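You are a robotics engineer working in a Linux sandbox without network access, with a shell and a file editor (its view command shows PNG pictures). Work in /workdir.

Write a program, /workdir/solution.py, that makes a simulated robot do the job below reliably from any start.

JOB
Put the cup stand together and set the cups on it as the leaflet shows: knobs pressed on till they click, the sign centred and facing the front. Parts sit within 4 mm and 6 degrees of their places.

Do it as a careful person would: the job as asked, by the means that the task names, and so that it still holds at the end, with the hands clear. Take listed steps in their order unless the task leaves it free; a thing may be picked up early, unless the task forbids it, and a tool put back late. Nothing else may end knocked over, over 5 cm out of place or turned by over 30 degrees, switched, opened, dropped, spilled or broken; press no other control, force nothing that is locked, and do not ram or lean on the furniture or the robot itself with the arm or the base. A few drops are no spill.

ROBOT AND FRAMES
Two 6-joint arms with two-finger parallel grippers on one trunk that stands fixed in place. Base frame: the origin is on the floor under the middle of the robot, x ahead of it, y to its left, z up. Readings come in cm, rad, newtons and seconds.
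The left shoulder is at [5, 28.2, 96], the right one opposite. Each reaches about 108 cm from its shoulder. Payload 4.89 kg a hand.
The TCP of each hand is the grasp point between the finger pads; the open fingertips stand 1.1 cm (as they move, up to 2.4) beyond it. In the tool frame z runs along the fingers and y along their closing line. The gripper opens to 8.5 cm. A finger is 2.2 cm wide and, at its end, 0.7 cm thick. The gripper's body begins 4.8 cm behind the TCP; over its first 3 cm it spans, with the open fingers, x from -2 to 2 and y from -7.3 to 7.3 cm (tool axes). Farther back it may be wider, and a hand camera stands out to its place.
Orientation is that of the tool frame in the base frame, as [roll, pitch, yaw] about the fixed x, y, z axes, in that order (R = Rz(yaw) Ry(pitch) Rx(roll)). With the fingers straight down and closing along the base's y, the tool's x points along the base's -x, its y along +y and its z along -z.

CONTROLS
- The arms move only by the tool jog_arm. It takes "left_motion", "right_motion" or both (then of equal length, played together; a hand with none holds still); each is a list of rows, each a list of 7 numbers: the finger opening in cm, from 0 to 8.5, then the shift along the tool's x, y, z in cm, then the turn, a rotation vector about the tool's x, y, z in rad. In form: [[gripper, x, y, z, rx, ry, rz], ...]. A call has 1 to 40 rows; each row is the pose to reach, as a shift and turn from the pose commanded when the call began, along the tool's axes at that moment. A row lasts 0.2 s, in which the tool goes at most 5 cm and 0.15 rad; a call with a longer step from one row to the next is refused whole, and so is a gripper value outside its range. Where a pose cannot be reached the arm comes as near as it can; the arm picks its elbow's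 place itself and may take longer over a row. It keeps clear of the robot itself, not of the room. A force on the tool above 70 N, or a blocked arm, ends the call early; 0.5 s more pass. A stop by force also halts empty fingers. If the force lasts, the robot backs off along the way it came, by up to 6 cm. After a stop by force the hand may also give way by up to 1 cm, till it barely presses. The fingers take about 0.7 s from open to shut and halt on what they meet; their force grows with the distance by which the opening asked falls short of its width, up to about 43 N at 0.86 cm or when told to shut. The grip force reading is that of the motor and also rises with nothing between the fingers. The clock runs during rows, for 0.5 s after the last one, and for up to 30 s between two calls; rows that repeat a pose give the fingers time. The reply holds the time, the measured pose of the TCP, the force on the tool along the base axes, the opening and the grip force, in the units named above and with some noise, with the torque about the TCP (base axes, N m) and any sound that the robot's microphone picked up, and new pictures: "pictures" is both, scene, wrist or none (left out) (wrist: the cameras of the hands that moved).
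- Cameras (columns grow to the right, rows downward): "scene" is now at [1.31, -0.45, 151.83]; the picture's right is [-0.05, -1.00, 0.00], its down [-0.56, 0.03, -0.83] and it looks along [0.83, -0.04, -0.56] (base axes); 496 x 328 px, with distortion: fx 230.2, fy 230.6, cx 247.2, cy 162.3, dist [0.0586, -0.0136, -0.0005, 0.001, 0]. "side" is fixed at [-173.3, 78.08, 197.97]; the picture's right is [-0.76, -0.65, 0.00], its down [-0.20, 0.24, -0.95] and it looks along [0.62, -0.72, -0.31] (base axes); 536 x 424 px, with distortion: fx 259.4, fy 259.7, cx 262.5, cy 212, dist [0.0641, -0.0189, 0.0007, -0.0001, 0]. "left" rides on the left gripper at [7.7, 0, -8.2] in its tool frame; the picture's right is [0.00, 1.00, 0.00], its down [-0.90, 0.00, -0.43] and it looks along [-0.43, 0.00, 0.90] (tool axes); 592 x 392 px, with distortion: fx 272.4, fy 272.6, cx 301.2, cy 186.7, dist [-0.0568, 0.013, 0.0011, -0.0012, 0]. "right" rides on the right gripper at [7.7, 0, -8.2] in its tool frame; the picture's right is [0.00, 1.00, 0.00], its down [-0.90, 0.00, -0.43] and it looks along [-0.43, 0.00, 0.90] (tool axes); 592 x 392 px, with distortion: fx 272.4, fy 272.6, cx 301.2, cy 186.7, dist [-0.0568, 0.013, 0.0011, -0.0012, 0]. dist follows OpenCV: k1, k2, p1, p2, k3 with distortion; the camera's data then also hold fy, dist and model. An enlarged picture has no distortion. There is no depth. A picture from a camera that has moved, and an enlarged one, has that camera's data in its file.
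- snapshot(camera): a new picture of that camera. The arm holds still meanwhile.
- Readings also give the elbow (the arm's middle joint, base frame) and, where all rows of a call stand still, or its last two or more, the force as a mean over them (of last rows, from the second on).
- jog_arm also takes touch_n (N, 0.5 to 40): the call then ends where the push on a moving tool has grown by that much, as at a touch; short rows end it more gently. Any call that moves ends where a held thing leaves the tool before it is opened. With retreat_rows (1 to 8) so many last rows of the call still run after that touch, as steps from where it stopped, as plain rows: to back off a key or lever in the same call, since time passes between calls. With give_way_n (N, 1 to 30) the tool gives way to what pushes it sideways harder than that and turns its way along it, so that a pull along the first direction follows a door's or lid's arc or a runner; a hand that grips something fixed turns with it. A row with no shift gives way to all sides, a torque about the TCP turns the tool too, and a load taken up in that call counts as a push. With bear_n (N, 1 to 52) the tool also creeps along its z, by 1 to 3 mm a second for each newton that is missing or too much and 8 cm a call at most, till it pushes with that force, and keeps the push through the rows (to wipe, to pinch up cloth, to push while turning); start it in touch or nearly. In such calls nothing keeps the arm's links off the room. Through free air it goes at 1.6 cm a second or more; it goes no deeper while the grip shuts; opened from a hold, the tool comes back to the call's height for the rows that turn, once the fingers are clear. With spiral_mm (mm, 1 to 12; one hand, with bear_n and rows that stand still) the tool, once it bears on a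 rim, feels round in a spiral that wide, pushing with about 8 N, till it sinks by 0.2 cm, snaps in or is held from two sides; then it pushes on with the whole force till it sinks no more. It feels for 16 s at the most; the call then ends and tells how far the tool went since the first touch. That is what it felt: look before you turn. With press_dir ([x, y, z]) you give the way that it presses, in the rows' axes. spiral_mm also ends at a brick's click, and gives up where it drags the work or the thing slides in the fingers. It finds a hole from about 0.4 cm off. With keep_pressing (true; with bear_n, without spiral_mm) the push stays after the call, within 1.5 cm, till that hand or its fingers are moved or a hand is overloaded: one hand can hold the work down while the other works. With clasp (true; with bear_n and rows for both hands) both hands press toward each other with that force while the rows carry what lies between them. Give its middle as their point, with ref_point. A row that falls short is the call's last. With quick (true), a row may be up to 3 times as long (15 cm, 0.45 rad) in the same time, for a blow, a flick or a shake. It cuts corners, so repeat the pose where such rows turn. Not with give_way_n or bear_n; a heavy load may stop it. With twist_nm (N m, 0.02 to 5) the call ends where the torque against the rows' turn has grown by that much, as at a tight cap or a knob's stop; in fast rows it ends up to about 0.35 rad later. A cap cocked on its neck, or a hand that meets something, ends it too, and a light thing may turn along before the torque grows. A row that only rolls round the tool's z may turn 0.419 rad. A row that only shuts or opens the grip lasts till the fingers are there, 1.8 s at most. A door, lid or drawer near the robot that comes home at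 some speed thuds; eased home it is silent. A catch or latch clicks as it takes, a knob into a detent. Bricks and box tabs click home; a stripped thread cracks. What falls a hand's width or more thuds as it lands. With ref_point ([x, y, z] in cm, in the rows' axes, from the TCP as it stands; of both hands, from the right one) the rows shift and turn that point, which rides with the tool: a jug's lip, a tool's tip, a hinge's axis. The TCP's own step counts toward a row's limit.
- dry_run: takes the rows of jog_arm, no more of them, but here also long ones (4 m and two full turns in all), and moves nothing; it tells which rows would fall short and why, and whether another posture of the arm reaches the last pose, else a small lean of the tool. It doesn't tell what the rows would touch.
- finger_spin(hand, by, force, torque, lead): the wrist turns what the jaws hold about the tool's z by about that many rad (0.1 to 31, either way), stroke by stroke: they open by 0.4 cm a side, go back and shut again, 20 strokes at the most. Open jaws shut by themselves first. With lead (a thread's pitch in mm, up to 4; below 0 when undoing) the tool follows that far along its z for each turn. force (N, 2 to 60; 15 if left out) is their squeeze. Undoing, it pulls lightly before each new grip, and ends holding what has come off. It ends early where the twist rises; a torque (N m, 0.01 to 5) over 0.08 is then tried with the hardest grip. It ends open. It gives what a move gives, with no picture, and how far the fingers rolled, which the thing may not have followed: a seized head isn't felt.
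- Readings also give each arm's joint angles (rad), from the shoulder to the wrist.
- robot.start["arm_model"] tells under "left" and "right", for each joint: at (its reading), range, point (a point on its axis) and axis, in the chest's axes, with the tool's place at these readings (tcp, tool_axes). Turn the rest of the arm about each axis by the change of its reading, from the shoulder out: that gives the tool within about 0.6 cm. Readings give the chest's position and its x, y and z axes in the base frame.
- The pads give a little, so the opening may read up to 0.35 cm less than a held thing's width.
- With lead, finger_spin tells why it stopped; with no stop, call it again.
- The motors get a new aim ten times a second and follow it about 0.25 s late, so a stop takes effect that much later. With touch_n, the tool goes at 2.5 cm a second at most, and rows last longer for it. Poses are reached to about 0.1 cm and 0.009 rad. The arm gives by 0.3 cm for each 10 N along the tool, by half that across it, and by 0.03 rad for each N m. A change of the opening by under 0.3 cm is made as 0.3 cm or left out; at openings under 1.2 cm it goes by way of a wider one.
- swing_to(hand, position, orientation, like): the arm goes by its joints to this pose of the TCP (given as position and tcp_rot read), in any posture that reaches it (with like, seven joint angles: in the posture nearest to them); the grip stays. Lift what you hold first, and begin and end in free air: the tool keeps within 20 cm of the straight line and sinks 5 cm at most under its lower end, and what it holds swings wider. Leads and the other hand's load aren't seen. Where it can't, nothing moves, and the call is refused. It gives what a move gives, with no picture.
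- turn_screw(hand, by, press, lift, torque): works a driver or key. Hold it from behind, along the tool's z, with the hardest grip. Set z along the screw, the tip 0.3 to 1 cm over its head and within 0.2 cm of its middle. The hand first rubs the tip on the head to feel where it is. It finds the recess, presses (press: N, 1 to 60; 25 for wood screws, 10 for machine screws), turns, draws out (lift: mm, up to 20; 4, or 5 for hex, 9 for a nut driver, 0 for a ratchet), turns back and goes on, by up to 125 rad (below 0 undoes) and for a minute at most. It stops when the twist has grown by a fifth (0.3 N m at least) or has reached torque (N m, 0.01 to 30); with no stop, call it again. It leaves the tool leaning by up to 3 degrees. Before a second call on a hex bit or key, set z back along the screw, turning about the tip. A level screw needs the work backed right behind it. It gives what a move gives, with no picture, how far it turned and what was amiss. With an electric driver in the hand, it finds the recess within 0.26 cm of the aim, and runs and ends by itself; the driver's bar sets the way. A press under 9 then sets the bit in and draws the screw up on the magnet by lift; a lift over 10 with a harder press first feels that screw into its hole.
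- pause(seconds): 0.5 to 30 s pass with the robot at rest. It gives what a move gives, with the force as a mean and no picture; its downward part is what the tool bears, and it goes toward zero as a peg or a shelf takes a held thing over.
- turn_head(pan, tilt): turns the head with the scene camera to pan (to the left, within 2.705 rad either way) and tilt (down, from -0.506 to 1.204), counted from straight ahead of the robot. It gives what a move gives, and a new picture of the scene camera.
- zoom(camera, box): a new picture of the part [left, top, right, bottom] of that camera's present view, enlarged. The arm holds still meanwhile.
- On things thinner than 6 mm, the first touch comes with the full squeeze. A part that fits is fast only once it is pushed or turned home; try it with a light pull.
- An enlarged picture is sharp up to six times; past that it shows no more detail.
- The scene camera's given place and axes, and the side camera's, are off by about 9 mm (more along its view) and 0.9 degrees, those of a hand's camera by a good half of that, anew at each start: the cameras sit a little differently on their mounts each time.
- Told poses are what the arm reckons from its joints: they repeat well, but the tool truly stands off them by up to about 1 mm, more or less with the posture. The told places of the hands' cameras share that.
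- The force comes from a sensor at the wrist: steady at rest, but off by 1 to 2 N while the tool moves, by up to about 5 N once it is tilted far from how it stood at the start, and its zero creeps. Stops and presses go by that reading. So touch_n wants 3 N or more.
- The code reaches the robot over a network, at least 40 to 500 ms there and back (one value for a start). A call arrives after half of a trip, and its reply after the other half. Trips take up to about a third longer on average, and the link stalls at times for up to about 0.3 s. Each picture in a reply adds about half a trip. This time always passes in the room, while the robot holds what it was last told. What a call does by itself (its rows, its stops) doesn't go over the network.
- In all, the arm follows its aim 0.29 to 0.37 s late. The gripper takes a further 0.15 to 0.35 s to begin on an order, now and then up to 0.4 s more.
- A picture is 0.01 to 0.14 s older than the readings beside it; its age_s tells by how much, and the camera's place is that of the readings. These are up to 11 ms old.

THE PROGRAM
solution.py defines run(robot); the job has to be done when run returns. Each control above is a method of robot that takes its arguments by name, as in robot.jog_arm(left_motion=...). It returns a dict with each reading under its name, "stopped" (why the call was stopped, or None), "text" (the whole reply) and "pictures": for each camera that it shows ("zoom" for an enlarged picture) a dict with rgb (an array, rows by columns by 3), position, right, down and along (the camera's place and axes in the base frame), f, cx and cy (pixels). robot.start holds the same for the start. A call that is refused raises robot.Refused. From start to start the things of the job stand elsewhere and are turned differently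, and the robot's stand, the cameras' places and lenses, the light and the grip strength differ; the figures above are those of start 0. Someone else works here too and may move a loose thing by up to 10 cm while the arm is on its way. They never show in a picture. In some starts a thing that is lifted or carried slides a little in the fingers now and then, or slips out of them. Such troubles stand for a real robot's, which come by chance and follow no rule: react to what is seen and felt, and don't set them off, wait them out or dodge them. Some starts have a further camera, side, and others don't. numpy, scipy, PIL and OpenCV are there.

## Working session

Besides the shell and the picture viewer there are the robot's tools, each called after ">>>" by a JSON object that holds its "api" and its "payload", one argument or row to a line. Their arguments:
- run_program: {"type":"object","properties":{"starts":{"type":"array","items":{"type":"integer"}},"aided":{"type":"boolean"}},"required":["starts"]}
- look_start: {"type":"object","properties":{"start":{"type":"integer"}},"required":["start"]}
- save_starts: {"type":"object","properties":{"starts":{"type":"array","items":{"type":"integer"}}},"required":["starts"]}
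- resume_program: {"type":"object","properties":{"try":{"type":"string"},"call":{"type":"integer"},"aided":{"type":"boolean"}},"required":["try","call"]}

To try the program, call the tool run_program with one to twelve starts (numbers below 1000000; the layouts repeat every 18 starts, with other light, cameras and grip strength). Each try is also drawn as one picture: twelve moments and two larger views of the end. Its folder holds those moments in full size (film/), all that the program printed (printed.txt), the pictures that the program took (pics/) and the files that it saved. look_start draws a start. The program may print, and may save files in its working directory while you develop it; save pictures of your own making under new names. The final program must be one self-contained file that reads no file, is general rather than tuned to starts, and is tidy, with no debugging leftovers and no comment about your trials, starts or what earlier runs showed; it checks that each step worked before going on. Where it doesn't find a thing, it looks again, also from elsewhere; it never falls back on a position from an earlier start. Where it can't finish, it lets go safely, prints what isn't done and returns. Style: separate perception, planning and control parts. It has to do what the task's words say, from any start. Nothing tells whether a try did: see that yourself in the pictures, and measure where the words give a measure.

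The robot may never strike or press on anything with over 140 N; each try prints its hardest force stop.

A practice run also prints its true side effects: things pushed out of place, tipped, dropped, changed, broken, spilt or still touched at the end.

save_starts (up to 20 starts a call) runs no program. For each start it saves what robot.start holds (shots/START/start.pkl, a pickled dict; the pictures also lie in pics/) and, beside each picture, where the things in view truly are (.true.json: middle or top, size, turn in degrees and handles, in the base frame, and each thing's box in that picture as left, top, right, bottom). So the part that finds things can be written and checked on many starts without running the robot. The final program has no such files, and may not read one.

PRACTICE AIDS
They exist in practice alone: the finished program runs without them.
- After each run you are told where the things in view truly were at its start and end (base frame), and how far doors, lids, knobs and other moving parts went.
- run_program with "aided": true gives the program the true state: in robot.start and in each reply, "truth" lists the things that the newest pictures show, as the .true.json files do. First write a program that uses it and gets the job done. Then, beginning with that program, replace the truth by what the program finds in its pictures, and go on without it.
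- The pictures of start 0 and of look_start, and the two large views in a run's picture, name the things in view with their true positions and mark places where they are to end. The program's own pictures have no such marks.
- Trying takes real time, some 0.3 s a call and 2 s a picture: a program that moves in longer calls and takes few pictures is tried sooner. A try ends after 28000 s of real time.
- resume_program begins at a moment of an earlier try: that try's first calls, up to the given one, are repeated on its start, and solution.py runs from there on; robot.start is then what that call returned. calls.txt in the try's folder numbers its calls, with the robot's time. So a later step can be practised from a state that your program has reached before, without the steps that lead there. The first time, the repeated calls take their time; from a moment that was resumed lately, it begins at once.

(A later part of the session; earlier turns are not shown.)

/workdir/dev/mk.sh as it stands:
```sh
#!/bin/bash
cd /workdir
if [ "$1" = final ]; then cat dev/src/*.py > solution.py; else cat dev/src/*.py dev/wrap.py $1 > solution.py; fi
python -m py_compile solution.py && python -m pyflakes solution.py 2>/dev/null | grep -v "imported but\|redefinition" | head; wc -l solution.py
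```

```bash
cd /workdir; cat dev/src/c_picture.py dev/src/d1_fit.py dev/src/d2_search.py
```

```text
# =============================================================================
# PERCEPTION
# =============================================================================


class Picture:
    """A picture, with the hand whose camera took it and the fingers that hide a part of it."""

    def __init__(self, data, hand):
        self.data, self.hand = data, hand
        self.screen = fingers(hand.opening).grown(0.3).moved(hand.pose)
        self.pads = moved_edges(pad_edges(hand.opening), hand.pose)
        self.rgb = np.asarray(data["rgb"], np.float32)
        self.size = np.array(self.rgb.shape[1::-1])
        self.told = rigid(pose(data["position"], np.array([data["right"], data["down"], data["along"]]).T))
        self.smooth = cv2.GaussianBlur(self.rgb, (0, 0), 0.7) * (100 / max(self.rgb.mean(), 40))

    @property
    def pose(self):
        return self.told @ self.hand.mount

    def pixels(self, points, camera=None):
        return project(self.data, self.pose if camera is None else camera, points)

    def shows(self, points):
        pixels = self.pixels(points)
        inside = (pixels > 1).all(1) & (pixels < self.size - 2).all(1)
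        return inside & ~self.screen.hides(self.pose[:3, 3], points)

    def mask(self, solid):
        """The pixels that a solid in front of the camera covers."""
        mask = np.zeros(self.rgb.shape[:2], np.uint8)
        for corners in solid.corners().reshape(-1, 8, 3):
            if ((corners - self.pose[:3, 3]) @ self.pose[:3, 2]).min() > 0:
                cv2.fillConvexPoly(mask, cv2.convexHull(np.round(self.pixels(corners)).astype(np.int32)), 1)
        return mask > 0


def project(lens, camera, points):
    local = (points - camera[:3, 3]) @ camera[:3, :3]
    x, y = np.clip(local[:, :2] / np.maximum(local[:, 2:], 0.01), -2, 2).T
    if "dist" in lens:
        k1, k2, p1, p2, _ = lens["dist"]
        r2 = x * x + y * y
        gain = 1 + k1 * r2 + k2 * r2 * r2
        x, y = x * gain + 2 * p1 * x * y + p2 * (r2 + 2 * x * x), y * gain + p1 * (r2 + 2 * y * y) + 2 * p2 * x * y
    return np.stack([lens["f"] * x + lens["cx"], lens.get("fy", lens["f"]) * y + lens["cy"]], 1)


def zoom_box(lens, camera, points, margin=14):
    """The part of the view that holds the points, or None if that is about all of it."""
    size = np.array(lens["rgb"].shape[1::-1])
    pixels = np.clip(project(lens, camera, points), 0, size)
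    low, high = pixels.min(0) - margin, pixels.max(0) + margin
    share = max(*(high - low) / size, 0.2)
    if share > 0.85:
        return None
    corner = np.clip((low + high - share * size) / 2, 0, size - share * size)
    return [int(v) for v in (*corner, *(corner + share * size))]


# ---- Measuring: a part's edges are laid over the edges in the pictures ----

ON_TABLE = (2, 2, 0, 0, 0, 0.3)
FREE = (1, 1, 1, 0.2, 0.2, 0.2)
FAINTEST_EDGE = 2.0


@dataclass
class Fit:
    """How the things and the camera had to move, and how many edge samples there were to see.

    The support is the share of them that was found; the weakest is that share among those across the worst direction.
    """
    motion: np.ndarray
    mount: np.ndarray
    seen: float = 0.0
    support: float = 0.0
    weakest: float = 0.0

    @property
    def good(self):
        return self.support > 0.55 and self.weakest > 0.3 and self.seen >= 6

    @property
    def merit(self):
        return 0.8 * self.support + 0.2 * self.weakest


class Profiles:
    """The edges that a picture has near each edge sample, along a line across it."""

    def __init__(self, picture, camera, rows, slack):
        self.on_hand = rows is picture.pads
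        pixels = picture.pixels(rows[:, MID], camera)
        scale = picture.data["f"] / np.linalg.norm(rows[:, MID] - camera[:3, 3], axis=1)
        along = picture.pixels(rows[:, MID] + rows[:, EXTENT], camera) - pixels
        keep = (pixels > 4).all(1) & (pixels < picture.size - 5).all(1) & (np.linalg.norm(along, axis=1) > 0.3)
        self.picture, self.rows, self.pixels, self.scale = picture, rows[keep], pixels[keep], scale[keep]
        if not keep.any():
            return
        along = along[keep]
        self.normals = unit(along[:, ::-1] * (1, -1))
        outward = picture.pixels(self.rows[:, MID] + 0.05 * self.rows[:, OUTWARD], camera) - self.pixels
        self.normals *= np.where((self.normals * outward).sum(1) < 0, -1, 1)[:, None]
        reach = math.ceil(np.clip(slack * np.median(self.scale), 4, 60))
        offsets = np.arange(-reach - 1.5, reach + 1.6, 0.5)
        grid = (self.pixels[:, None, None] + offsets[:, None, None] * self.normals[:, None, None]
                + np.linspace(-1, 1, 7)[:, None] * along[:, None, None]).astype(np.float32)
        colours = cv2.remap(picture.smooth, grid.reshape(len(grid), -1, 2), None, cv2.INTER_CUBIC,
                            borderMode=cv2.BORDER_REPLICATE).reshape(len(grid), len(offsets), 7, 3).mean(2)
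        change = (colours[:, 4:] - colours[:, :-4]) / 2
        strength = np.linalg.norm(change, axis=2) * (self.rows[:, TONE, None] * change.sum(2) >= 0)
        before, here, after = strength[:, :-2], strength[:, 1:-1], strength[:, 2:]
        self.strength = here * ((here > before) & (here >= after) & (here > FAINTEST_EDGE))
        self.offsets = offsets[3:-3] + 0.25 * (before - after) / np.minimum(before - 2 * here + after, -1e-6)

    def nearest(self, expected, width):
        """For each sample, the offset of the strongest edge near the expected one, and the trust in it."""
        score = np.sqrt(self.strength) * np.exp(-0.5 * ((self.offsets - expected[:, None]) / width[:, None]) ** 2)
        pick = np.arange(len(score)), score.argmax(1)
        return self.offsets[pick], np.minimum(self.strength[pick] / 6, 1) * (score[pick] > 0.05)


def fit(things, pictures, spread, slack, others=(), pivot=None, mount_spread=(0,) * 6, pads=False):
    """Moves the things as one body until their edges lie on those in the pictures.

    The spread tells how far they may be off along and about the pivot's axes, the slack how far to search.
    With a mount spread, the place of the camera on the hand is fitted as well; the hand's own pads help in that.
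    """
    pivot = shift(*things[0].middle()) if pivot is None else rigid(pivot)
    spread = np.array([*spread, *mount_spread], float)
    free = np.nonzero(spread)[0]
    values = np.zeros(12)

    def motion(values):
        return about(pivot, twist(values))

    def across(profiles, values, since):
        points = profiles.rows[:, MID]
        points = points if profiles.on_hand else apply(motion(values) @ inverse(motion(since)), points)
        pixels = profiles.picture.pixels(points, profiles.picture.pose @ twist(values[6:]))
        return ((pixels - profiles.pixels) * profiles.normals).sum(1)

    for reach in (slack, slack / 2, slack / 4, 0.1, 0.1):
        moved = [thing.moved(motion(values)) for thing in things]
        views = []
        for picture in pictures:
            camera = picture.pose @ twist(values[6:])
            rows = visible_edges(moved, others, picture, camera[:3, 3])
            views += [Profiles(picture, camera, rows, 1.3 * reach)] if len(rows) else []
            views += [Profiles(picture, camera, picture.pads, 1.3 * reach)] if pads else []
        views = [view for view in views if len(view.rows)]
        if not views:
            return Fit(np.eye(4), np.eye(4))
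        slopes = [np.array([across(view, values + 1e-4 * np.eye(12)[k], values) / 1e-4 for k in free])
                  .reshape(len(free), len(view.rows)).T for view in views]
        weight = np.concatenate([view.rows[:, WEIGHT] for view in views])
        scale = np.concatenate([view.scale for view in views])
        slope, step = np.vstack(slopes), np.zeros(len(free))
        for share in (0.7, 0.55, 0.45, 0.35, 0.3):
            found, trust = np.hstack([view.nearest(rows @ step, np.maximum(share * reach * view.scale, 1.5))
                                      for view, rows in zip(views, slopes)])
            width = np.maximum(share * reach * scale * 0.7, 0.6)
            pull = weight * trust / (width ** 2 + (found - slope @ step) ** 2) / 4
            step = np.linalg.solve(slope.T @ (slope * pull[:, None]) + np.diag(spread[free] ** -2.0),
                                   slope.T @ (pull * found) - values[free] / spread[free] ** 2)
        values[free] += step
    close = np.abs(found - slope @ step) < np.maximum(0.06 * scale, 1.2)
    backed = weight * close * np.minimum(1.5 * trust, 1)
    support = backed.sum() / weight.sum()
    gain = slope[:, free < 3] / scale[:, None]
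    doubt = 1.5 * np.eye(gain.shape[1])
    shares = np.linalg.solve(gain.T @ (gain * weight[:, None]) + doubt, gain.T @ (gain * backed[:, None]) + support * doubt)
    return Fit(motion(values), twist(values[6:]), weight.sum(), support, np.linalg.eigvals(shares).real.min())


def visible_edges(things, others, picture, eye):
    """The edge samples of the things that neither another thing nor a finger hides."""
    visible = []
    for thing in things:
        rows = thing.shape.outline(thing.pose, eye)
        screens = [picture.screen] + [t.shape.screen.moved(t.pose) for t in things if t is not thing]
        screens += [t.solid().grown(0.05) for t in others]
        visible.append(rows[~Solid.union(screens).hides(eye, rows[:, MID])])
    return np.vstack(visible)


# ---- Finding: a part's sections are swept over maps of what the pictures show at each height ----

# Brightness, red over green and green over blue, as logarithms and compared with the table: means and spreads.
MATERIALS = {
    "table": ((-0.05, 0.0, 0.0), (0.3, 0.022, 0.035)),
    "dark wood": ((-0.65, 0.17, 0.08), (0.35, 0.05, 0.06)),
    "mid wood": ((-0.8, 0.2, 0.28), (0.4, 0.06, 0.08)),
    "light wood": ((0.1, 0.035, 0.13), (0.4, 0.035, 0.035)),
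    "cream": ((0.5, -0.035, -0.05), (0.16, 0.04, 0.03)),
    "black": ((-0.8, -0.07, -0.15), (0.35, 0.05, 0.06)),
    "white": ((0.25, -0.13, -0.19), (0.4, 0.04, 0.06)),
    "green": ((-0.9, -0.33, 0.1), (0.45, 0.09, 0.12)),
    "red": ((-1.1, 1.1, -0.18), (0.6, 0.4, 0.15)),
}
MADE_OF = {BASE: ["dark wood"], POST: ["dark wood"], SIDE: ["mid wood"], KNOB: ["black"], SIGN: ["cream", "white"],
           SHELF: ["light wood"], RACK: ["light wood", "mid wood"], HOLDER: ["light wood", "cream"],
           LEAFLET_FOOT: ["white", "cream"]}
FAINTEST_SIGHTING = 0.12
CELL = 0.4
GRID = np.stack(np.meshgrid(np.arange(48, 132, CELL), np.arange(-76, 70, CELL), indexing="ij"), -1)
IN_REACH = (np.abs(GRID[..., 0] - 86) < 20) & (np.abs(GRID[..., 1]) < 45)


def tints(picture):
    red, green, blue = np.moveaxis(np.log(cv2.GaussianBlur(picture.rgb, (0, 0), 0.8) + 4), -1, 0)
    return np.dstack([(red + green + blue) / 3, red - green, green - blue])


def from_above(picture, image, height, hidden=None):
    """The image as it lies on a level plane, and where the picture shows that plane."""
    points = np.column_stack([GRID.reshape(-1, 2), np.full(GRID[..., 0].size, height)])
    pixels = picture.pixels(points).reshape(GRID.shape).astype(np.float32)
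    shown = ~(picture.mask(picture.screen) if hidden is None else hidden)
    return (cv2.remap(image, pixels, None, cv2.INTER_LINEAR),
            cv2.remap(shown.astype(np.uint8), pixels, None, cv2.INTER_NEAREST) > 0)


def table_height(pictures):
    """About the table's height: the pictures agree best on the plane of the flat parts that lie on it."""
    greys = [tints(picture)[..., 0] for picture in pictures]

    def agreement(height):
        details = []
        for picture, grey in zip(pictures, greys):
            flat, shown = from_above(picture, grey, height)
            detail = cv2.GaussianBlur(flat, (0, 0), 1.5) - cv2.GaussianBlur(flat, (0, 0), 6)
            details.append(np.clip(detail, -0.1, 0.1) * (shown & IN_REACH))
        return sum((a * b).sum() for a, b in itertools.combinations(details, 2))

    rough = max(np.arange(56, 96, 2.0), key=agreement)
    return float(max(rough + np.arange(-1.5, 1.6, 0.5), key=agreement)) - 1.5


def table_tint(pictures, height):
    """The commonest tint within reach."""
    flats = [from_above(picture, tints(picture), height) for picture in pictures]
    samples = np.vstack([flat[shown & IN_REACH] for flat, shown in flats])
    tint = np.median(samples, 0)
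    for _ in range(20):
        tint = np.average(samples, 0, np.exp(-0.5 * (((samples - tint) / (0.3, 0.03, 0.03)) ** 2).sum(1)))
    return tint


def materials(picture):
    """For each material, how likely each pixel shows it."""
    tint = tints(picture) - picture.hand.table_tint
    odds = {name: (1 + (((tint - mean) / spread) ** 2).sum(2) / 8) ** -5.5 / np.prod(spread) ** 0.5
            for name, (mean, spread) in MATERIALS.items()}
    total = sum(odds.values()) + 1e-3
    return {name: (chance / total).astype(np.float32) for name, chance in odds.items()}


def made_of(thing, fallen=False):
    """The materials that the thing shows.  The sign's back, which comes up when it falls, is plain wood."""
    if thing.shape is SIGN and (fallen or thing.is_fallen()):
        return (*MADE_OF[SIGN], "light wood")
    return (thing.colour,) if thing.colour else tuple(MADE_OF[thing.shape])


class Survey:
    """A set of pictures of the table, in which things are looked for."""

    def __init__(self, pictures, height):
        self.pictures, self.height = pictures, height
        self.chances = [materials(picture) for picture in pictures]
        self.look_past([])

    def look_past(self, known):
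        """From now on, what these things cover in the pictures counts as not seen."""
        screen = Solid.union(thing.shape.screen.moved(thing.pose).grown(0.15) for thing in known)
        self.hidden = [picture.mask(picture.screen + screen) for picture in self.pictures]
        self.known, self.columns = list(known), {}

    def column(self, names, low, high):
        """How well the pictures agree with these materials standing on each cell between two levels."""
        if (names, low, high) not in self.columns:
            total = count = 0
            for picture, chance, hidden in zip(self.pictures, self.chances, self.hidden):
                image = sum(chance[name] for name in names)
                flats, shown = zip(*(from_above(picture, image, self.height + z, hidden) for z in {low, high}))
                weight = np.mean(shown, 0, np.float32)
                total, count = total + np.where(shown, flats, 1).min(0) * weight, count + weight
            self.columns[names, low, high] = total / np.maximum(count, 1)
        return self.columns[names, low, high]

    def table_outline(self):
        top = (self.column(("table", "light wood", "mid wood", "cream"), 0, 0) > 0.5).astype(np.uint8)
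        top = cv2.morphologyEx(top, cv2.MORPH_CLOSE, np.ones((3, 3)))
        top = cv2.morphologyEx(top, cv2.MORPH_OPEN, np.ones((5, 5)))
        patches = cv2.findContours(top, cv2.RETR_EXTERNAL, cv2.CHAIN_APPROX_SIMPLE)[0]
        cells = max(patches, key=cv2.contourArea)[:, 0]
        return cv2.convexHull(GRID[cells[:, 1], cells[:, 0]].astype(np.float32))[:, 0]

    def bare_table(self):
        """The cells on which nothing but the table shows."""
        top = (self.column(("table", "light wood"), 0, 0) > 0.5).astype(np.uint8)
        return cv2.morphologyEx(top, cv2.MORPH_CLOSE, np.ones((4, 4))) > 0

    def candidates(self, group, allowed, count, yaws=None):
        """The likeliest places, as scores and poses, of a group of things that rests at the origin."""
        radius = max(np.linalg.norm(thing.corners()[:, :2], axis=1).max() for thing in group)
        kernels = footprint_kernels(group, radius)
        best, best_yaw = np.full(GRID.shape[:2], -1.0, np.float32), np.zeros(GRID.shape[:2])
        for yaw in yaws_of(group[0], np.clip(1 / radius, 0.07, 0.4)) if yaws is None else yaws:
            score = 0
            for key, kernel in kernels.items():
                middle = (len(kernel) - 1) / 2
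                spin = cv2.getRotationMatrix2D((middle, middle), math.degrees(yaw), 1)
                score += cv2.filter2D(self.column(*key), -1, cv2.warpAffine(kernel, spin, kernel.shape)) / len(kernels)
            best_yaw[score > best] = yaw
            best = np.maximum(best, score)
        best[~allowed] = -1
        found = []
        for _ in range(count):
            cell = np.unravel_index(best.argmax(), best.shape)
            found.append((float(best[cell]), upright(*GRID[cell], self.height, best_yaw[cell])))
            best[covered(group[0].solid().grown(1.0).moved(found[-1][1]))] = -1
        return found

    def find(self, group, allowed, count=1):
        """Up to so many sightings of the group, the best first, each as its merit and its things."""
        sightings = []
        for score, place in self.candidates(group, allowed, count + 2):
            if score > FAINTEST_SIGHTING:
                things = [thing.moved(place) for thing in group]
                match = fit(things, self.pictures, ON_TABLE, 1.0, self.known)
                if match.support > 0.4:
                    sightings.append((score * match.support, [thing.moved(match.motion) for thing in things]))
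        return sorted(sightings, key=lambda sighting: -sighting[0])[:count]


def yaws_of(thing, step):
    """Turns about the upright axis, so far apart, that make the thing look different."""
    return [0.0] if thing.shape.symmetry > 2 and abs(thing.pose[2, 2]) > 0.9 else np.arange(0, 2 * math.pi - 0.01, step)


def covered(solid, cells=GRID):
    """The cells over which a solid stands."""
    mask = np.zeros(cells.shape[:2], np.uint8)
    for corners in solid.corners().reshape(-1, 8, 3):
        outline = np.round((corners[:, 1::-1] - cells[0, 0, ::-1]) / CELL * 16).astype(np.int32)
        cv2.fillConvexPoly(mask, cv2.convexHull(outline), 1, shift=4)
    return mask > 0


def footprint_kernels(group, radius):
    """For each material and pair of levels, a filter that likes it under the things and dislikes it around them."""
    span = np.arange(-math.ceil(radius / CELL) - 4, math.ceil(radius / CELL) + 5) * CELL
    cells = np.stack(np.meshgrid(span, span, indexing="ij"), -1)
    footprints = {}
    for thing in group:
        solid = thing.solid()
        for k in np.nonzero(8 * solid.halves.prod(1) > 2)[0]:
            box = Solid(solid.poses[k:k + 1], solid.halves[k:k + 1])
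            low, high = np.sort(box.corners()[:, 2])[[0, -1]]
            key = made_of(thing), round(0.7 * low + 0.3 * high, 1), round(high - 0.2, 1)
            footprints[key] = footprints.get(key, False) | covered(box.grown(-0.15), cells)
    kernels = {}
    for key, inside in footprints.items():
        wider = cv2.dilate(inside.astype(np.uint8), cv2.getStructuringElement(cv2.MORPH_ELLIPSE, (7, 7)))
        around = (wider > 0) & ~inside
        kernels[key] = (inside / inside.sum() - 0.7 * around / around.sum()).astype(np.float32)
    return kernels


def face_shows(picture, thing, points, names):
    """How much of these materials the picture shows at the thing's points; None if it shows too few of them."""
    points = apply(thing.pose, points)
    points = points[picture.shows(points) & ~thing.shape.screen.moved(thing.pose).hides(picture.pose[:3, 3], points)]
    if len(points) < 10:
        return None
    column, row = np.round(picture.pixels(points)).astype(int).T
    chance = materials(picture)
    return float(sum(chance[name][row, column] for name in names).mean())
```

```bash
cd /workdir; cat dev/src/d2z_swarm.py dev/src/d3_scene.py
```

```text
# ---- Finding a long part that leans on something: a swarm of poses creeps toward edges that nothing accounts for ----

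DIRECTIONS = 12
# For each round: how many poses go on, how many steps they take, how near an edge counts (pixels), and the step.
SWARM_ROUNDS = ((30000, 0, 10, 0), (2000, 8, 8, 1.5), (600, 20, 5, 1.0), (200, 40, 3, 0.5), (100, 40, 2, 0.25))


def direction_of(angles):
    return np.round(angles / math.pi * DIRECTIONS).astype(int) % DIRECTIONS


def new_edge_distances(picture, known):
    """For each direction and pixel, how far off the nearest edge is that is not one of the known things."""
    across, down = (4 * cv2.Sobel(picture.smooth, cv2.CV_32F, *order) for order in ((1, 0), (0, 1)))
    edges = (cv2.Canny(across.astype(np.int16), down.astype(np.int16), 50, 110, L2gradient=True) > 0) & ~picture.mask(picture.screen)
    sine, cosine = (cv2.GaussianBlur(image.sum(2), (0, 0), 1.5) for image in (-2 * across * down, down ** 2 - across ** 2))
    found = direction_of(np.arctan2(sine, cosine) / 2)
    rows = visible_edges(known, [], picture, picture.pose[:3, 3])
    strokes = np.stack([picture.pixels(rows[:, MID] + end * rows[:, EXTENT]) for end in (-1.3, 1.3)], 1)
    expected = direction_of(np.arctan2(*(strokes[:, 1] - strokes[:, 0]).T[::-1]))
    distances = []
    for direction in range(DIRECTIONS):
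        alike = np.abs(wrap(np.arange(DIRECTIONS) - direction, DIRECTIONS)) <= 1
        old = cv2.polylines(np.zeros(edges.shape, np.uint8), strokes[alike[expected]].round().astype(np.int32), False, 1, 4)
        _, labels, sizes, _ = cv2.connectedComponentsWithStats((edges & alike[found] & (old == 0)).astype(np.uint8))
        long = (labels > 0) & (sizes[labels, cv2.CC_STAT_AREA] >= 6)
        distances.append(cv2.distanceTransform((~long).astype(np.uint8), cv2.DIST_L2, 3))
    return np.array(distances)


class Swarm:
    """Many poses of one kind of part, each as its middle and its rotation."""

    def __init__(self, survey, known, kind, allowed):
        self.survey, self.kind, self.allowed, self.random = survey, kind, allowed, np.random.default_rng(0)
        self.distances = [new_edge_distances(picture, known) for picture in survey.pictures]
        self.chances = [cv2.GaussianBlur(sum(chance[name] for name in made_of(kind, True)), (0, 0), 1.5) for chance in survey.chances]
        shape = kind.shape
        rims = shape.edges[(shape.edges[:, FACE_A] * shape.edges[:, FACE_B]).sum(1) < 0.9]
        lengths = np.cumsum(np.linalg.norm(rims[:, EXTENT], axis=1))
        self.rims = rims[np.searchsorted(lengths, (np.arange(64) + 0.5) / 64 * lengths[-1])]
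        inner = self.random.uniform(shape.corners.min(0), shape.corners.max(0), (60, 3))
        self.points = np.vstack([self.rims[:, MID], self.rims[:, MID] + unit(self.rims[:, EXTENT]),
                                 inner[shape.solid.contains(inner)][:20]]) - kind.middle()
        self.rests = np.array([rest[:3, :3] for rest in [np.eye(4)] * (shape is SHELF) + FALLEN[shape]])

    def score(self, middles, rotations, width):
        """How well the outline lies on new edges and the inside on the right material, and how level the part is."""
        count = len(self.rims)
        points = self.points @ rotations.transpose(0, 2, 1) + middles[:, None]
        on_edges = outline = on_material = inside = 0
        for picture, distances, chance in zip(self.survey.pictures, self.distances, self.chances):
            pixels = picture.pixels(points.reshape(-1, 3)).reshape(len(points), -1, 2)
            shown = ((pixels > 0) & (pixels < picture.size - 1)).all(2)
            column, row = np.moveaxis(pixels.round().astype(int) * shown[..., None], -1, 0)
            sight = (picture.pose[:3, 3] - middles)[:, None] @ rotations - self.points[:count]
            outer = ((sight * self.rims[:, FACE_A]).sum(2) * (sight * self.rims[:, FACE_B]).sum(2) < 0) & shown[:, :count]
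            way = pixels[:, count:2 * count] - pixels[:, :count]
            off = distances[direction_of(np.arctan2(way[..., 1], way[..., 0])), row[:, :count], column[:, :count]]
            on_edges, outline = on_edges + (outer / (1 + (off / width) ** 2)).sum(1), outline + outer.sum(1)
            on_material += (chance[row, column] * shown)[:, 2 * count:].sum(1)
            inside += shown[:, 2 * count:].sum(1)
        cells = np.clip(((middles[:, :2] - GRID[0, 0]) / CELL).astype(int), 0, np.array(GRID.shape[:2]) - 1)
        possible = self.allowed[tuple(cells.T)] & (points[:, :count, 2].min(1) > self.survey.height - 1)
        level = (rotations[:, 2] @ self.rests[:, 2].T).max(1)
        return 1.5 * on_edges / (outline + 20) * (0.1 + on_material / (inside + 10)) * level ** 2 * possible

    def search(self, origin):
        """The poses in which the swarm ends that sets out round the origin, as scores and things, the best first."""
        random, count = self.random, SWARM_ROUNDS[0][0]
        rotations = Rotation.from_euler("xyz", random.normal(0, (0.25, 0.25, 9), (count, 3))).as_matrix() @ random.choice(self.rests, count)
        heights = self.survey.height + random.exponential(2.5, count) - (self.points @ rotations[:, 2].T).min(0)
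        middles = np.column_stack([random.normal(origin[:2], 12, (count, 2)), heights])
        levers = [np.linalg.norm(np.delete(self.points, axis, 1), axis=1).max() for axis in range(3)]
        scores = np.zeros(count)
        for count, steps, width, step in SWARM_ROUNDS:
            best = np.argsort(-scores)[:count]
            middles, rotations = middles[best], rotations[best]
            scores = np.concatenate([self.score(middles[k:k + 2000], rotations[k:k + 2000], width) for k in range(0, count, 2000)])
            for _ in range(steps):
                moves = random.normal(0, step, (count, 6)) * random.integers(2, size=(count, 6))
                moved = middles + (rotations @ moves[:, :3, None])[..., 0]
                turned = rotations @ Rotation.from_rotvec(moves[:, 3:] / levers).as_matrix()
                tried = self.score(moved, turned, width)
                better = tried > scores
                middles[better], rotations[better], scores[better] = moved[better], turned[better], tried[better]
        return [(scores[k], self.kind.moved(pose(middles[k], rotations[k]) @ shift(*-self.kind.middle()))) for k in np.argsort(-scores)]


# ---- What is known of the room ----


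class Scene:
    """The table, the base, the other things on it and the parts that are in their seats."""

    def __init__(self, height):
        self.height = height
        self.table = self.bare = self.centre = self.base = self.leaflet = None
        self.things, self.last_seen = [], {}
        self.steps = leaflet_steps()
        self.seats = [seat for step in self.steps for seat in step]

    def stand(self):
        return [self.base] + [seat.part for seat in self.seats if seat.part]

    def empty_seats(self):
        return [seat for seat in self.seats if not seat.part]

    def place_of(self, seat):
        """The seat's pose in the room.  The sign's follows the slots, as the posts have some play."""
        place = self.base.pose @ seat.pose
        slots = [apply(inverse(place) @ thing.pose, (0, 0, 18.5)) for thing in self.stand() if thing.shape is POST]
        if seat.shape is SIGN and len(slots) == 2:
            (x0, y0, _), (x1, y1, _) = slots
            return place @ upright(0, (y0 + y1) / 2, 0, math.atan((y1 - y0) / (x1 - x0)))
        return place

    def others(self, *left_out):
        return [thing for thing in self.things if thing not in left_out]

    def packed_with(self, rack):
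        """A rack or holder and the parts that stand in it."""
        return [rack] + [thing for thing in self.others(rack) if rack.solid().contains(thing.pose[None, :3, 3])[0]]

    def forget(self, thing):
        self.things, self.last_seen[thing.name] = [self.base] + self.others(self.base, thing), thing.pose
        for seat in self.seats:
            seat.part = None if seat.part is thing else seat.part

    def with_only(self, *things):
        scene = copy.copy(self)
        scene.things = list(things)
        return scene

    def foreseen(self, site, seat):
        """The scene as it will be when the base is at the site and it is this seat's turn."""
        earlier = self.seats[:self.seats.index(seat)]
        used_up = {other.shape for other in earlier} - {seat.shape}
        return self.with_only(Thing(BASE, site), *[Thing(other.shape, site @ other.pose) for other in earlier],
                              *[thing for thing in self.others(*self.stand()) if thing.shape not in used_up])

    def loose(self, seat):
        """The parts that could go into the seat."""
        return [thing for thing in self.others(*self.stand()) if (thing.shape, thing.colour) == (seat.shape, seat.colour)]

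    def berths(self, part):
        """The free places in the rack, in the holder and on the stand that are made for such a part."""
        places = [thing.pose @ place for thing in self.things for shape, place in PACKED.get(thing.shape, [])
                  if shape is part.shape] + [self.place_of(seat) for seat in self.seats if seat.shape is part.shape]
        twins = [thing for thing in self.others(part) if thing.shape is part.shape]
        return [place for place in places if all(misfit(twin, place)[0] > 1.5 for twin in twins)]

    def riders(self):
        """The loose parts that lie on the stand."""
        room = Solid.of(((-13.2, 13.2), (-11.4, 11.4), (0, 30))).moved(self.base.pose)
        return [thing for thing in self.others(*self.stand()) if thing.shape in FALLEN and thing.solid().gap(room) < 0]

    def inset(self, points):
        """How far inside the table's outline the points lie."""
        start, way = self.table, unit(np.roll(self.table, -1, 0) - self.table)
        return ((points[..., None, :2] - start) * way[:, ::-1] * (-1, 1)).sum(-1).min(-1)

    def hazard(self, points):
        """How bad it would be if a part fell from these points: the higher and the nearer to the table's edge, the worse."""
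        height = points[..., 2] - self.height
        return 0.008 * height ** 2 + 0.2 * np.maximum(3 + height / 2 - self.inset(points), 0)

    def furniture(self):
        """The table, the leaflet, and the chest that stands back from the table's right front corner."""
        front, right = self.table.min(0)
        solid = Solid.of(((front, 140), (right, 140), (self.height - 5, self.height)),
                         ((front + 26, 140), (right - 100, right - 3.5), (0, self.height + 22)),
                         ((front + 23, 140), (right - 100, right - 17), (0, self.height + 22)))
        return solid + self.leaflet.solid() if self.leaflet else solid

    def obstacles(self, *left_out):
        return Solid.union([self.furniture()] + [thing.solid() for thing in self.others(*left_out)])

    def open_area(self, *left_out):
        """The cells of the table, round the base, on which no known thing stands."""
        area = (self.inset(GRID) > 0.5) & (np.linalg.norm(GRID - self.centre, axis=2) < 62) & (GRID[..., 0] < 120)
        if self.leaflet:
            area &= ~covered(Solid.of(((-23, 23), (-3, 50), (0, 1))).moved(self.leaflet.pose))
        return area & ~covered(Solid.union(thing.solid() for thing in self.others(*left_out)).grown(0.6))

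    def floors(self):
        """The levels over the table on which a part may have come to lie, each with its cells."""
        floors = {0.0: self.open_area(*self.things)}
        for thing in self.things:
            if thing.shape in (BASE, SHELF, RACK):
                level = round(2 * (thing.corners()[:, 2].max() - self.height)) / 2
                floors[level] = floors.get(level, False) | covered(thing.solid().grown(1.0))
        return floors


def base_sightings(survey, scene):
    """Where the base may be, the likeliest first.  The cameras are not calibrated yet, so its turn is left open."""
    def merit(candidate):
        score, place = candidate
        bases = [Thing(BASE, place @ upright(0, 0, 0, yaw)) for yaw in (0, QUARTER)]
        return score * max(sum(fit([base], [picture], (2, 2, 1, 0, 0, 0.1), 2.0).support for picture in survey.pictures)
                           for base in bases)

    candidates = survey.candidates([Thing(BASE, np.eye(4))], scene.inset(GRID) > 5, 2)
    return [Thing(BASE, place) for _, place in sorted(candidates, key=merit, reverse=True)]


def base_guesses(base, pictures):
    """Poses near that of the base for a range of table heights, the likeliest first."""
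    survey, near = Survey(pictures, base.pose[2, 3]), np.linalg.norm(GRID - base.pose[:2, 3], axis=2) < 8
    guesses = [(score, place @ shift(z=lift - 0.7)) for lift in range(-3, 5)
               for score, place in survey.candidates([Thing(BASE, shift(z=lift))], near, 1)]
    return [place for _, place in sorted(guesses, key=lambda guess: -guess[0])]


def calibrate(base, albums):
    """Finds both the base and each camera's place on its hand, from a list of pictures by each.  False if it cannot."""
    def adjust(pictures, height_spread, slacks):
        hand = pictures[0].hand
        for slack in slacks:
            match = fit([base], pictures, (2, 2, height_spread, 0, 0, 0.2), slack,
                        mount_spread=(0.6,) * 3 + (0.012,) * 3, pads=slack < 0.4)
            hand.mount, base.pose = hand.mount @ match.mount, match.motion @ base.pose
        return match.support

    first, second = albums
    first[0].hand.mount = second[0].hand.mount = np.eye(4)
    tries = []
    for guess in base_guesses(base, first + second):
        first[0].hand.mount, base.pose = np.eye(4), guess
        for slacks in ((1.6, 0.5), (0.5,), (0.5,)):
            tries.append((adjust(first, 2.0, slacks), first[0].hand.mount, base.pose))
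            base.pose = base.pose @ upright(0, 0, 0, math.pi)
        if max(entry[0] for entry in tries) > 0.92:
            break
    _, first[0].hand.mount, base.pose = max(tries, key=lambda entry: entry[0])
    adjust(first, 2.0, [0.3])
    height = base.pose[2, 3]
    adjust(second, 2.0, (1.6, 0.5, 0.3))
    base.pose = shift(z=(height - base.pose[2, 3]) / 2) @ base.pose
    return min([adjust(album, 0, [0.3]) for album in albums]) > 0.8


def find_leaflet(survey, scene):
    near = np.linalg.norm(GRID - scene.base.pose[:2, 3], axis=2) < 32
    score, place = survey.candidates([Thing(LEAFLET_FOOT, np.eye(4))], near, 1)[0]
    if score > 0.25:
        return Thing(LEAFLET, place @ upright(0, 0, 0, 0 if place[0, 1] > 0 else math.pi))


def find_packed(survey, scene, shape):
    """Adds to the scene the rack or the holder, if it still lacks it, and the parts that stand in it."""
    if not any(thing.shape is shape for thing in scene.things):
        group = [Thing(shape, np.eye(4))] + [Thing(*entry) for entry in PACKED[shape]]
        for _, things in survey.find(group, scene.open_area()):
            scene.things += things
    survey.look_past([thing for thing in scene.things if thing.shape in (SIDE, POST, SIGN)])


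def find_upright(survey, scene, shape):
    """Adds to the scene the parts of this shape that stand upright on the table."""
    for seat in (step[0] for step in scene.steps if step[0].shape is shape):
        for _, things in survey.find([Thing(shape, np.eye(4), seat.colour)], scene.open_area(), missing(scene, seat)):
            scene.things += things


def find_kit(survey, scene):
    """Adds to the scene what is laid out on the table.  The shelves come early, lest one be taken for the holder."""
    for shape in (RACK, SHELF, HOLDER, CUP, KNOB):
        (find_packed if shape in PACKED else find_upright)(survey, scene, shape)


def missing(scene, seat):
    """How many parts of the seat's kind are not accounted for."""
    return sum(other.name == seat.name and not other.part for other in scene.seats) - len(scene.loose(seat))


def distinct(sightings, gap):
    """Of scores and things, the best first, those that are not near a better one."""
    kept = []
    for score, thing in sorted(sightings, key=lambda sighting: -sighting[0]):
        if all(norm(thing.middle() - other.middle()) > gap for _, other in kept):
            kept.append((score, thing))
    return kept


def level_guesses(survey, scene, kind, near):
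    """Scores and poses of such a part lying level, whichever way up and on whatever floor."""
    for level, cells in scene.floors().items():
        survey.look_past([thing for thing in scene.things if set(made_of(thing)) & set(made_of(kind, True))
                          or thing.corners()[:, 2].max() > scene.height + level + 3])
        for rest, area in itertools.product([resting(kind.shape)] + FALLEN[kind.shape], (near, ~near)):
            thing = kind.moved(shift(z=level) @ rest)
            for score, place in survey.candidates([thing], cells & area, 2):
                if score > FAINTEST_SIGHTING:
                    yield score * (1 if area is near else 0.4), thing.moved(place)


def stray_sightings(survey, scene, seat):
    """Where a missing part for the seat may be; the likeliest first."""
    kind = Thing(seat.shape, np.eye(4), seat.colour)
    origin = kind.moved(scene.last_seen.get(kind.name, scene.base.pose)).middle()
    near = np.linalg.norm(GRID - origin[:2], axis=2) < (24 if kind.name in scene.last_seen else 45)
    guesses, sightings = list(level_guesses(survey, scene, kind, near)), []
    if seat.shape.symmetry <= 2:
        allowed = (scene.bare & near).astype(np.uint8)
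        guesses += distinct(Swarm(survey, scene.things, kind, cv2.dilate(allowed, np.ones((9, 9))) > 0).search(origin), 1.5)[:6]
    for score, thing in guesses:
        match = fit([thing], survey.pictures, FREE, 1.2, scene.things)
        sightings.append((score * match.support ** 2, thing.moved(match.motion)))
    for place in scene.berths(kind):
        match = fit([kind.moved(place)], survey.pictures, IN_SEAT, 0.8, scene.things)
        if match.good:
            sightings.append((match.support, kind.moved(match.motion @ place)))
    return [thing for _, thing in distinct([entry for entry in sightings if entry[0] > 0.03 and fits_in(scene, entry[1], 1.0)], 4)]


def fits_in(scene, thing, tolerance):
    """Whether the thing could be there, given where the table and the other things are."""
    if any(misfit(thing, place)[0] < 1.5 for place in scene.berths(thing)):
        return True
    for other in scene.others(thing):
        hollowed = other.shape in (BASE, RACK, HOLDER)
        if other.solid().contains(thing.middle()[None])[0] if hollowed else thing.solid().gap(other.solid()) < -tolerance:
            return False
    return thing.corners()[:, 2].min() > scene.height - tolerance


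def identify(scene, thing, pictures):
    """Works out from close pictures how a stray part lies.  False if it is not there."""
    pivot = shift(*thing.middle())
    if np.ptp(thing.shape.corners, axis=0).max() < 6:
        floor = upright(*pivot[:2, 3], thing.corners()[:, 2].min())
        rests = [resting(thing.shape, pitch=k * math.pi / 4) for k in (0, 1, 3)] + FALLEN[thing.shape]
        rests = [Thing(thing.shape, rest) for rest in rests]
        guesses = [floor @ upright(0, 0, 0, yaw) @ rest.pose @ inverse(thing.pose)
                   for rest in rests for yaw in yaws_of(rest, math.pi / 6)]
    else:
        flips = [half_turn(thing.shape, axis) for axis in range(3)]
        if thing.shape is POST:
            flips += [flip @ upright(0, 0, 0, QUARTER) for flip in flips[1:]]
        guesses = [about(thing.pose, flip) for flip in flips if thing.shape is SHELF or (thing.pose @ flip)[2, 2] > -0.5]
        guesses += tilts(thing, 0.15) + nudges(thing) * (thing.shape is SIGN)
    found = any([track(scene, [thing], pictures, FREE, slack, guesses=some) for slack, some in ((1.2, guesses), (0.3, []))])
    found = found and (thing.shape is KNOB or fit([thing], pictures, STEADY, 0.1, scene.others(thing)).support > 0.7)
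    if thing.shape is SIGN and thing.is_fallen() and scene.last_seen.get(thing.name, thing.pose)[:, 0] @ thing.pose[:, 0] < 0:
        thing.pose = thing.pose @ half_turn(SIGN, 1)
    return found and fits_in(scene, thing, 0.5) and looks_like(thing, pictures)


def looks_like(thing, pictures):
    """Whether the pictures show the thing's material where it is."""
    shares = []
    for picture in pictures:
        chance = materials(picture)
        inside = picture.mask(thing.shape.screen.moved(thing.pose)) & ~picture.mask(picture.screen)
        shares += [sum(chance[name][inside].mean() for name in made_of(thing))] if inside.any() else []
    return max(shares, default=0) > 0.25


# ---- Keeping up with what moves ----

STEADY = (0.02, 0.02, 0.02, 0.002, 0.002, 0.002)
SETTLED = (0.15, 0.15, 0, 0, 0, 0.006)
IN_SEAT = (0.3, 0.3, 0.3, 0.1, 0.1, 0.05)
HELD = (0.09, 0.1, 0.07, 0.004, 0.005, 0.004)
SLIPPED = (0.6, 0.1, 0.6, 0.006, 0.15, 0.006)


def track(scene, things, pictures, spread, slack, pivot=None, guesses=()):
    """Corrects the poses of things that move as one, trying each guessed motion too.  False if they are not found."""
    best, best_merit = None, 0.0
    for guess, bonus in [(np.eye(4), 0.02)] + [(guess, 0.0) for guess in guesses]:
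        match = fit([thing.moved(guess) for thing in things], pictures, spread, slack, scene.others(*things), pivot)
        if match.good and match.merit + bonus > best_merit:
            best, best_merit = match.motion @ guess, match.merit + bonus
    for thing in things if best is not None else []:
        thing.pose = best @ thing.pose
    return best is not None


def find_again(scene, thing, picture):
    """Corrects a thing's pose from just above it.  Seen so, edge on, the sign's ends are too faint to go by."""
    before = thing.pose
    found = track(scene, [thing], [picture], ON_TABLE, 0.8)
    if thing.shape is SIGN and not thing.is_fallen():
        thing.pose = thing.pose @ shift((inverse(thing.pose) @ before)[0, 3])
    return found


def slips(shape):
    """The ways in which the part may have moved between the pads, each with its spread and its unlikelihood.

    The hand's camera sees the sign edge on, so it can tell only how far that one is off to the side.
    """
    if shape is SIGN:
        return [((0, aside, 0, 0, 0, 0), HELD, abs(aside) / 3) for aside in (0, -0.15, 0.15)]
    turns = [(0, swing) for swing in (0, -0.09, 0.09, -0.2, 0.2)] + [(-0.12, 0), (0.12, 0)] * (shape is CUP)
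    downs = (0, 0.5, 1.0) + (1.6, 2.3) * (shape in (SIDE, POST))
    spread = np.maximum(SLIPPED, (0, 0, 0, 0.1 * (shape is CUP), 0, 0))
    return [((0,) * 6, HELD, 0.0)] + [((0, 0, down, cant, swing, 0), spread, 0.08 + 0.05 * down + 0.2 * math.hypot(cant, swing))
                                      for down in downs for cant, swing in turns]


def track_load(scene, thing, pictures, pads):
    """Corrects the pose of a thing in the fingers, whose pads touch it at that pose.  False if it is not found."""
    best, best_merit = None, 0.0
    for slip, spread, doubt in slips(thing.shape):
        guess = about(pads, twist(slip))
        match = fit([thing.moved(guess)], pictures, spread, 0.6, scene.others(thing), pads)
        if match.good and match.merit - doubt > best_merit:
            best, best_merit = match.motion @ guess, match.merit - doubt
    if best is not None:
        thing.pose = best @ thing.pose
    return best is not None


def relocate(scene, group, survey):
    """Follows a group of things that may have been pushed about, but not turned by much.  False if it is not found."""
    anchor = group[0].pose
    near = np.linalg.norm(GRID - anchor[:2, 3], axis=2) < 20
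    yaws = yaw_of(anchor) + np.arange(-0.6, 0.61, 0.06)
    places = survey.candidates([thing.moved(inverse(anchor)) for thing in group], near, 2, yaws)
    guesses = [place @ inverse(anchor) for score, place in places if score > FAINTEST_SIGHTING]
    return track(scene, group, survey.pictures, ON_TABLE, 1.0, guesses=guesses)


def is_gone(scene, thing, pictures):
    """Whether the pictures show the thing's place without it."""
    match = fit([thing], pictures, (0.15, 0.15, 0.1, 0.01, 0.01, 0.01), 0.4, scene.others(thing))
    return match.seen >= 10 and match.support < 0.42


def refresh(scene, pictures):
    """Brings the scene up to date: follows what is about in its place and forgets what is not."""
    survey = Survey(pictures, scene.height)
    groups = [scene.stand()] + [scene.packed_with(thing) for thing in scene.things if thing.shape in PACKED]
    for group in groups:
        relocate(scene, group, survey)
    held = [thing for group in groups for thing in group[1:] if thing.shape is not KNOB]
    for thing in held + scene.others(*itertools.chain(*groups)):
        if (thing in held or not track(scene, [thing], pictures, ON_TABLE, 0.8)) and is_gone(scene, thing, pictures):
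            scene.forget(thing)


def like_pose(shape, place, present):
    """Of the poses in which the part looks the same at that place, the one nearest to the present one."""
    spin = yaw_of(inverse(place) @ present)
    return place @ upright(0, 0, 0, spin if shape.symmetry > 2 else spin - wrap(spin, 2 * math.pi / shape.symmetry))


def misfit(thing, place):
    """How far the thing's middle is off from that place, and by what angle it is turned against it."""
    error = inverse(like_pose(thing.shape, place, thing.pose)) @ thing.pose
    middle = apply(inverse(thing.pose), thing.middle())
    return norm(apply(error, middle) - middle), norm(turn_vector(error[:3, :3]))


def is_seated(seat, place, thing):
    off, angle = misfit(thing, place)
    return off < 0.3 and angle < 0.07 and lean_of(inverse(place) @ thing.pose) < seat.lean


def tilts(thing, angle):
    """Motions that lean the thing to four sides about its middle."""
    pivot = pose(thing.middle(), None if thing.is_fallen() else thing.pose[:3, :3])
    return [about(pivot, twist((0, 0, 0, x, y, 0))) for x, y in ((angle, 0), (-angle, 0), (0, angle), (0, -angle))]


def nudges(thing):
    """Motions that shift the thing along its length."""
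    return [about(thing.pose, shift(x)) for x in (-1.2, -0.6, 0.6, 1.2)]


def half_turn(shape, axis):
    """Half a turn about one of the part's own axes through its middle."""
    return about(shift(*Thing(shape, np.eye(4)).middle()), pose(rotation=turn(math.pi * np.eye(3)[axis])))


def face_print(sign, picture):
    """Turns the sign's pose about if the face that the picture shows is not what that pose makes it."""
    side = np.sign(apply(inverse(sign.pose), picture.pose[:3, 3])[1])
    points = np.array([(x, 0.27 * side, z) for x in np.arange(-7, 7, 0.13) for z in np.arange(2, 3.6, 0.2)])
    share = face_shows(picture, sign, points, ["red", "dark wood"])
    if share is not None and (share > 0.08) == (side > 0):
        sign.pose = sign.pose @ half_turn(SIGN, 0 if sign.is_fallen() else 2)
    return share is not None
```

```bash
cd /workdir; dev/mk.sh final; python -m pyflakes solution.py; grep -n "print(\|open(\|pickle\|truth\|import " solution.py; awk 'length>140' solution.py | wc -l; cp -r dev/src /tmp/src_26
```

```text
2590 solution.py
6:import collections
7:import contextlib
8:import copy
9:import functools
10:import itertools
11:import math
12:from dataclasses import dataclass, field
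14:import cv2
15:import numpy as np
16:from scipy.spatial.transform import Rotation
1387:def face_print(sign, picture):
2270:                face_print(sign, picture)
2586:        print(f"Stopped, because {setback}.")
2590:        print("Not in place:", ", ".join(f"{count} x {name}" for name, count in undone.items()))
0
python3.13: No module named pyflakes
```

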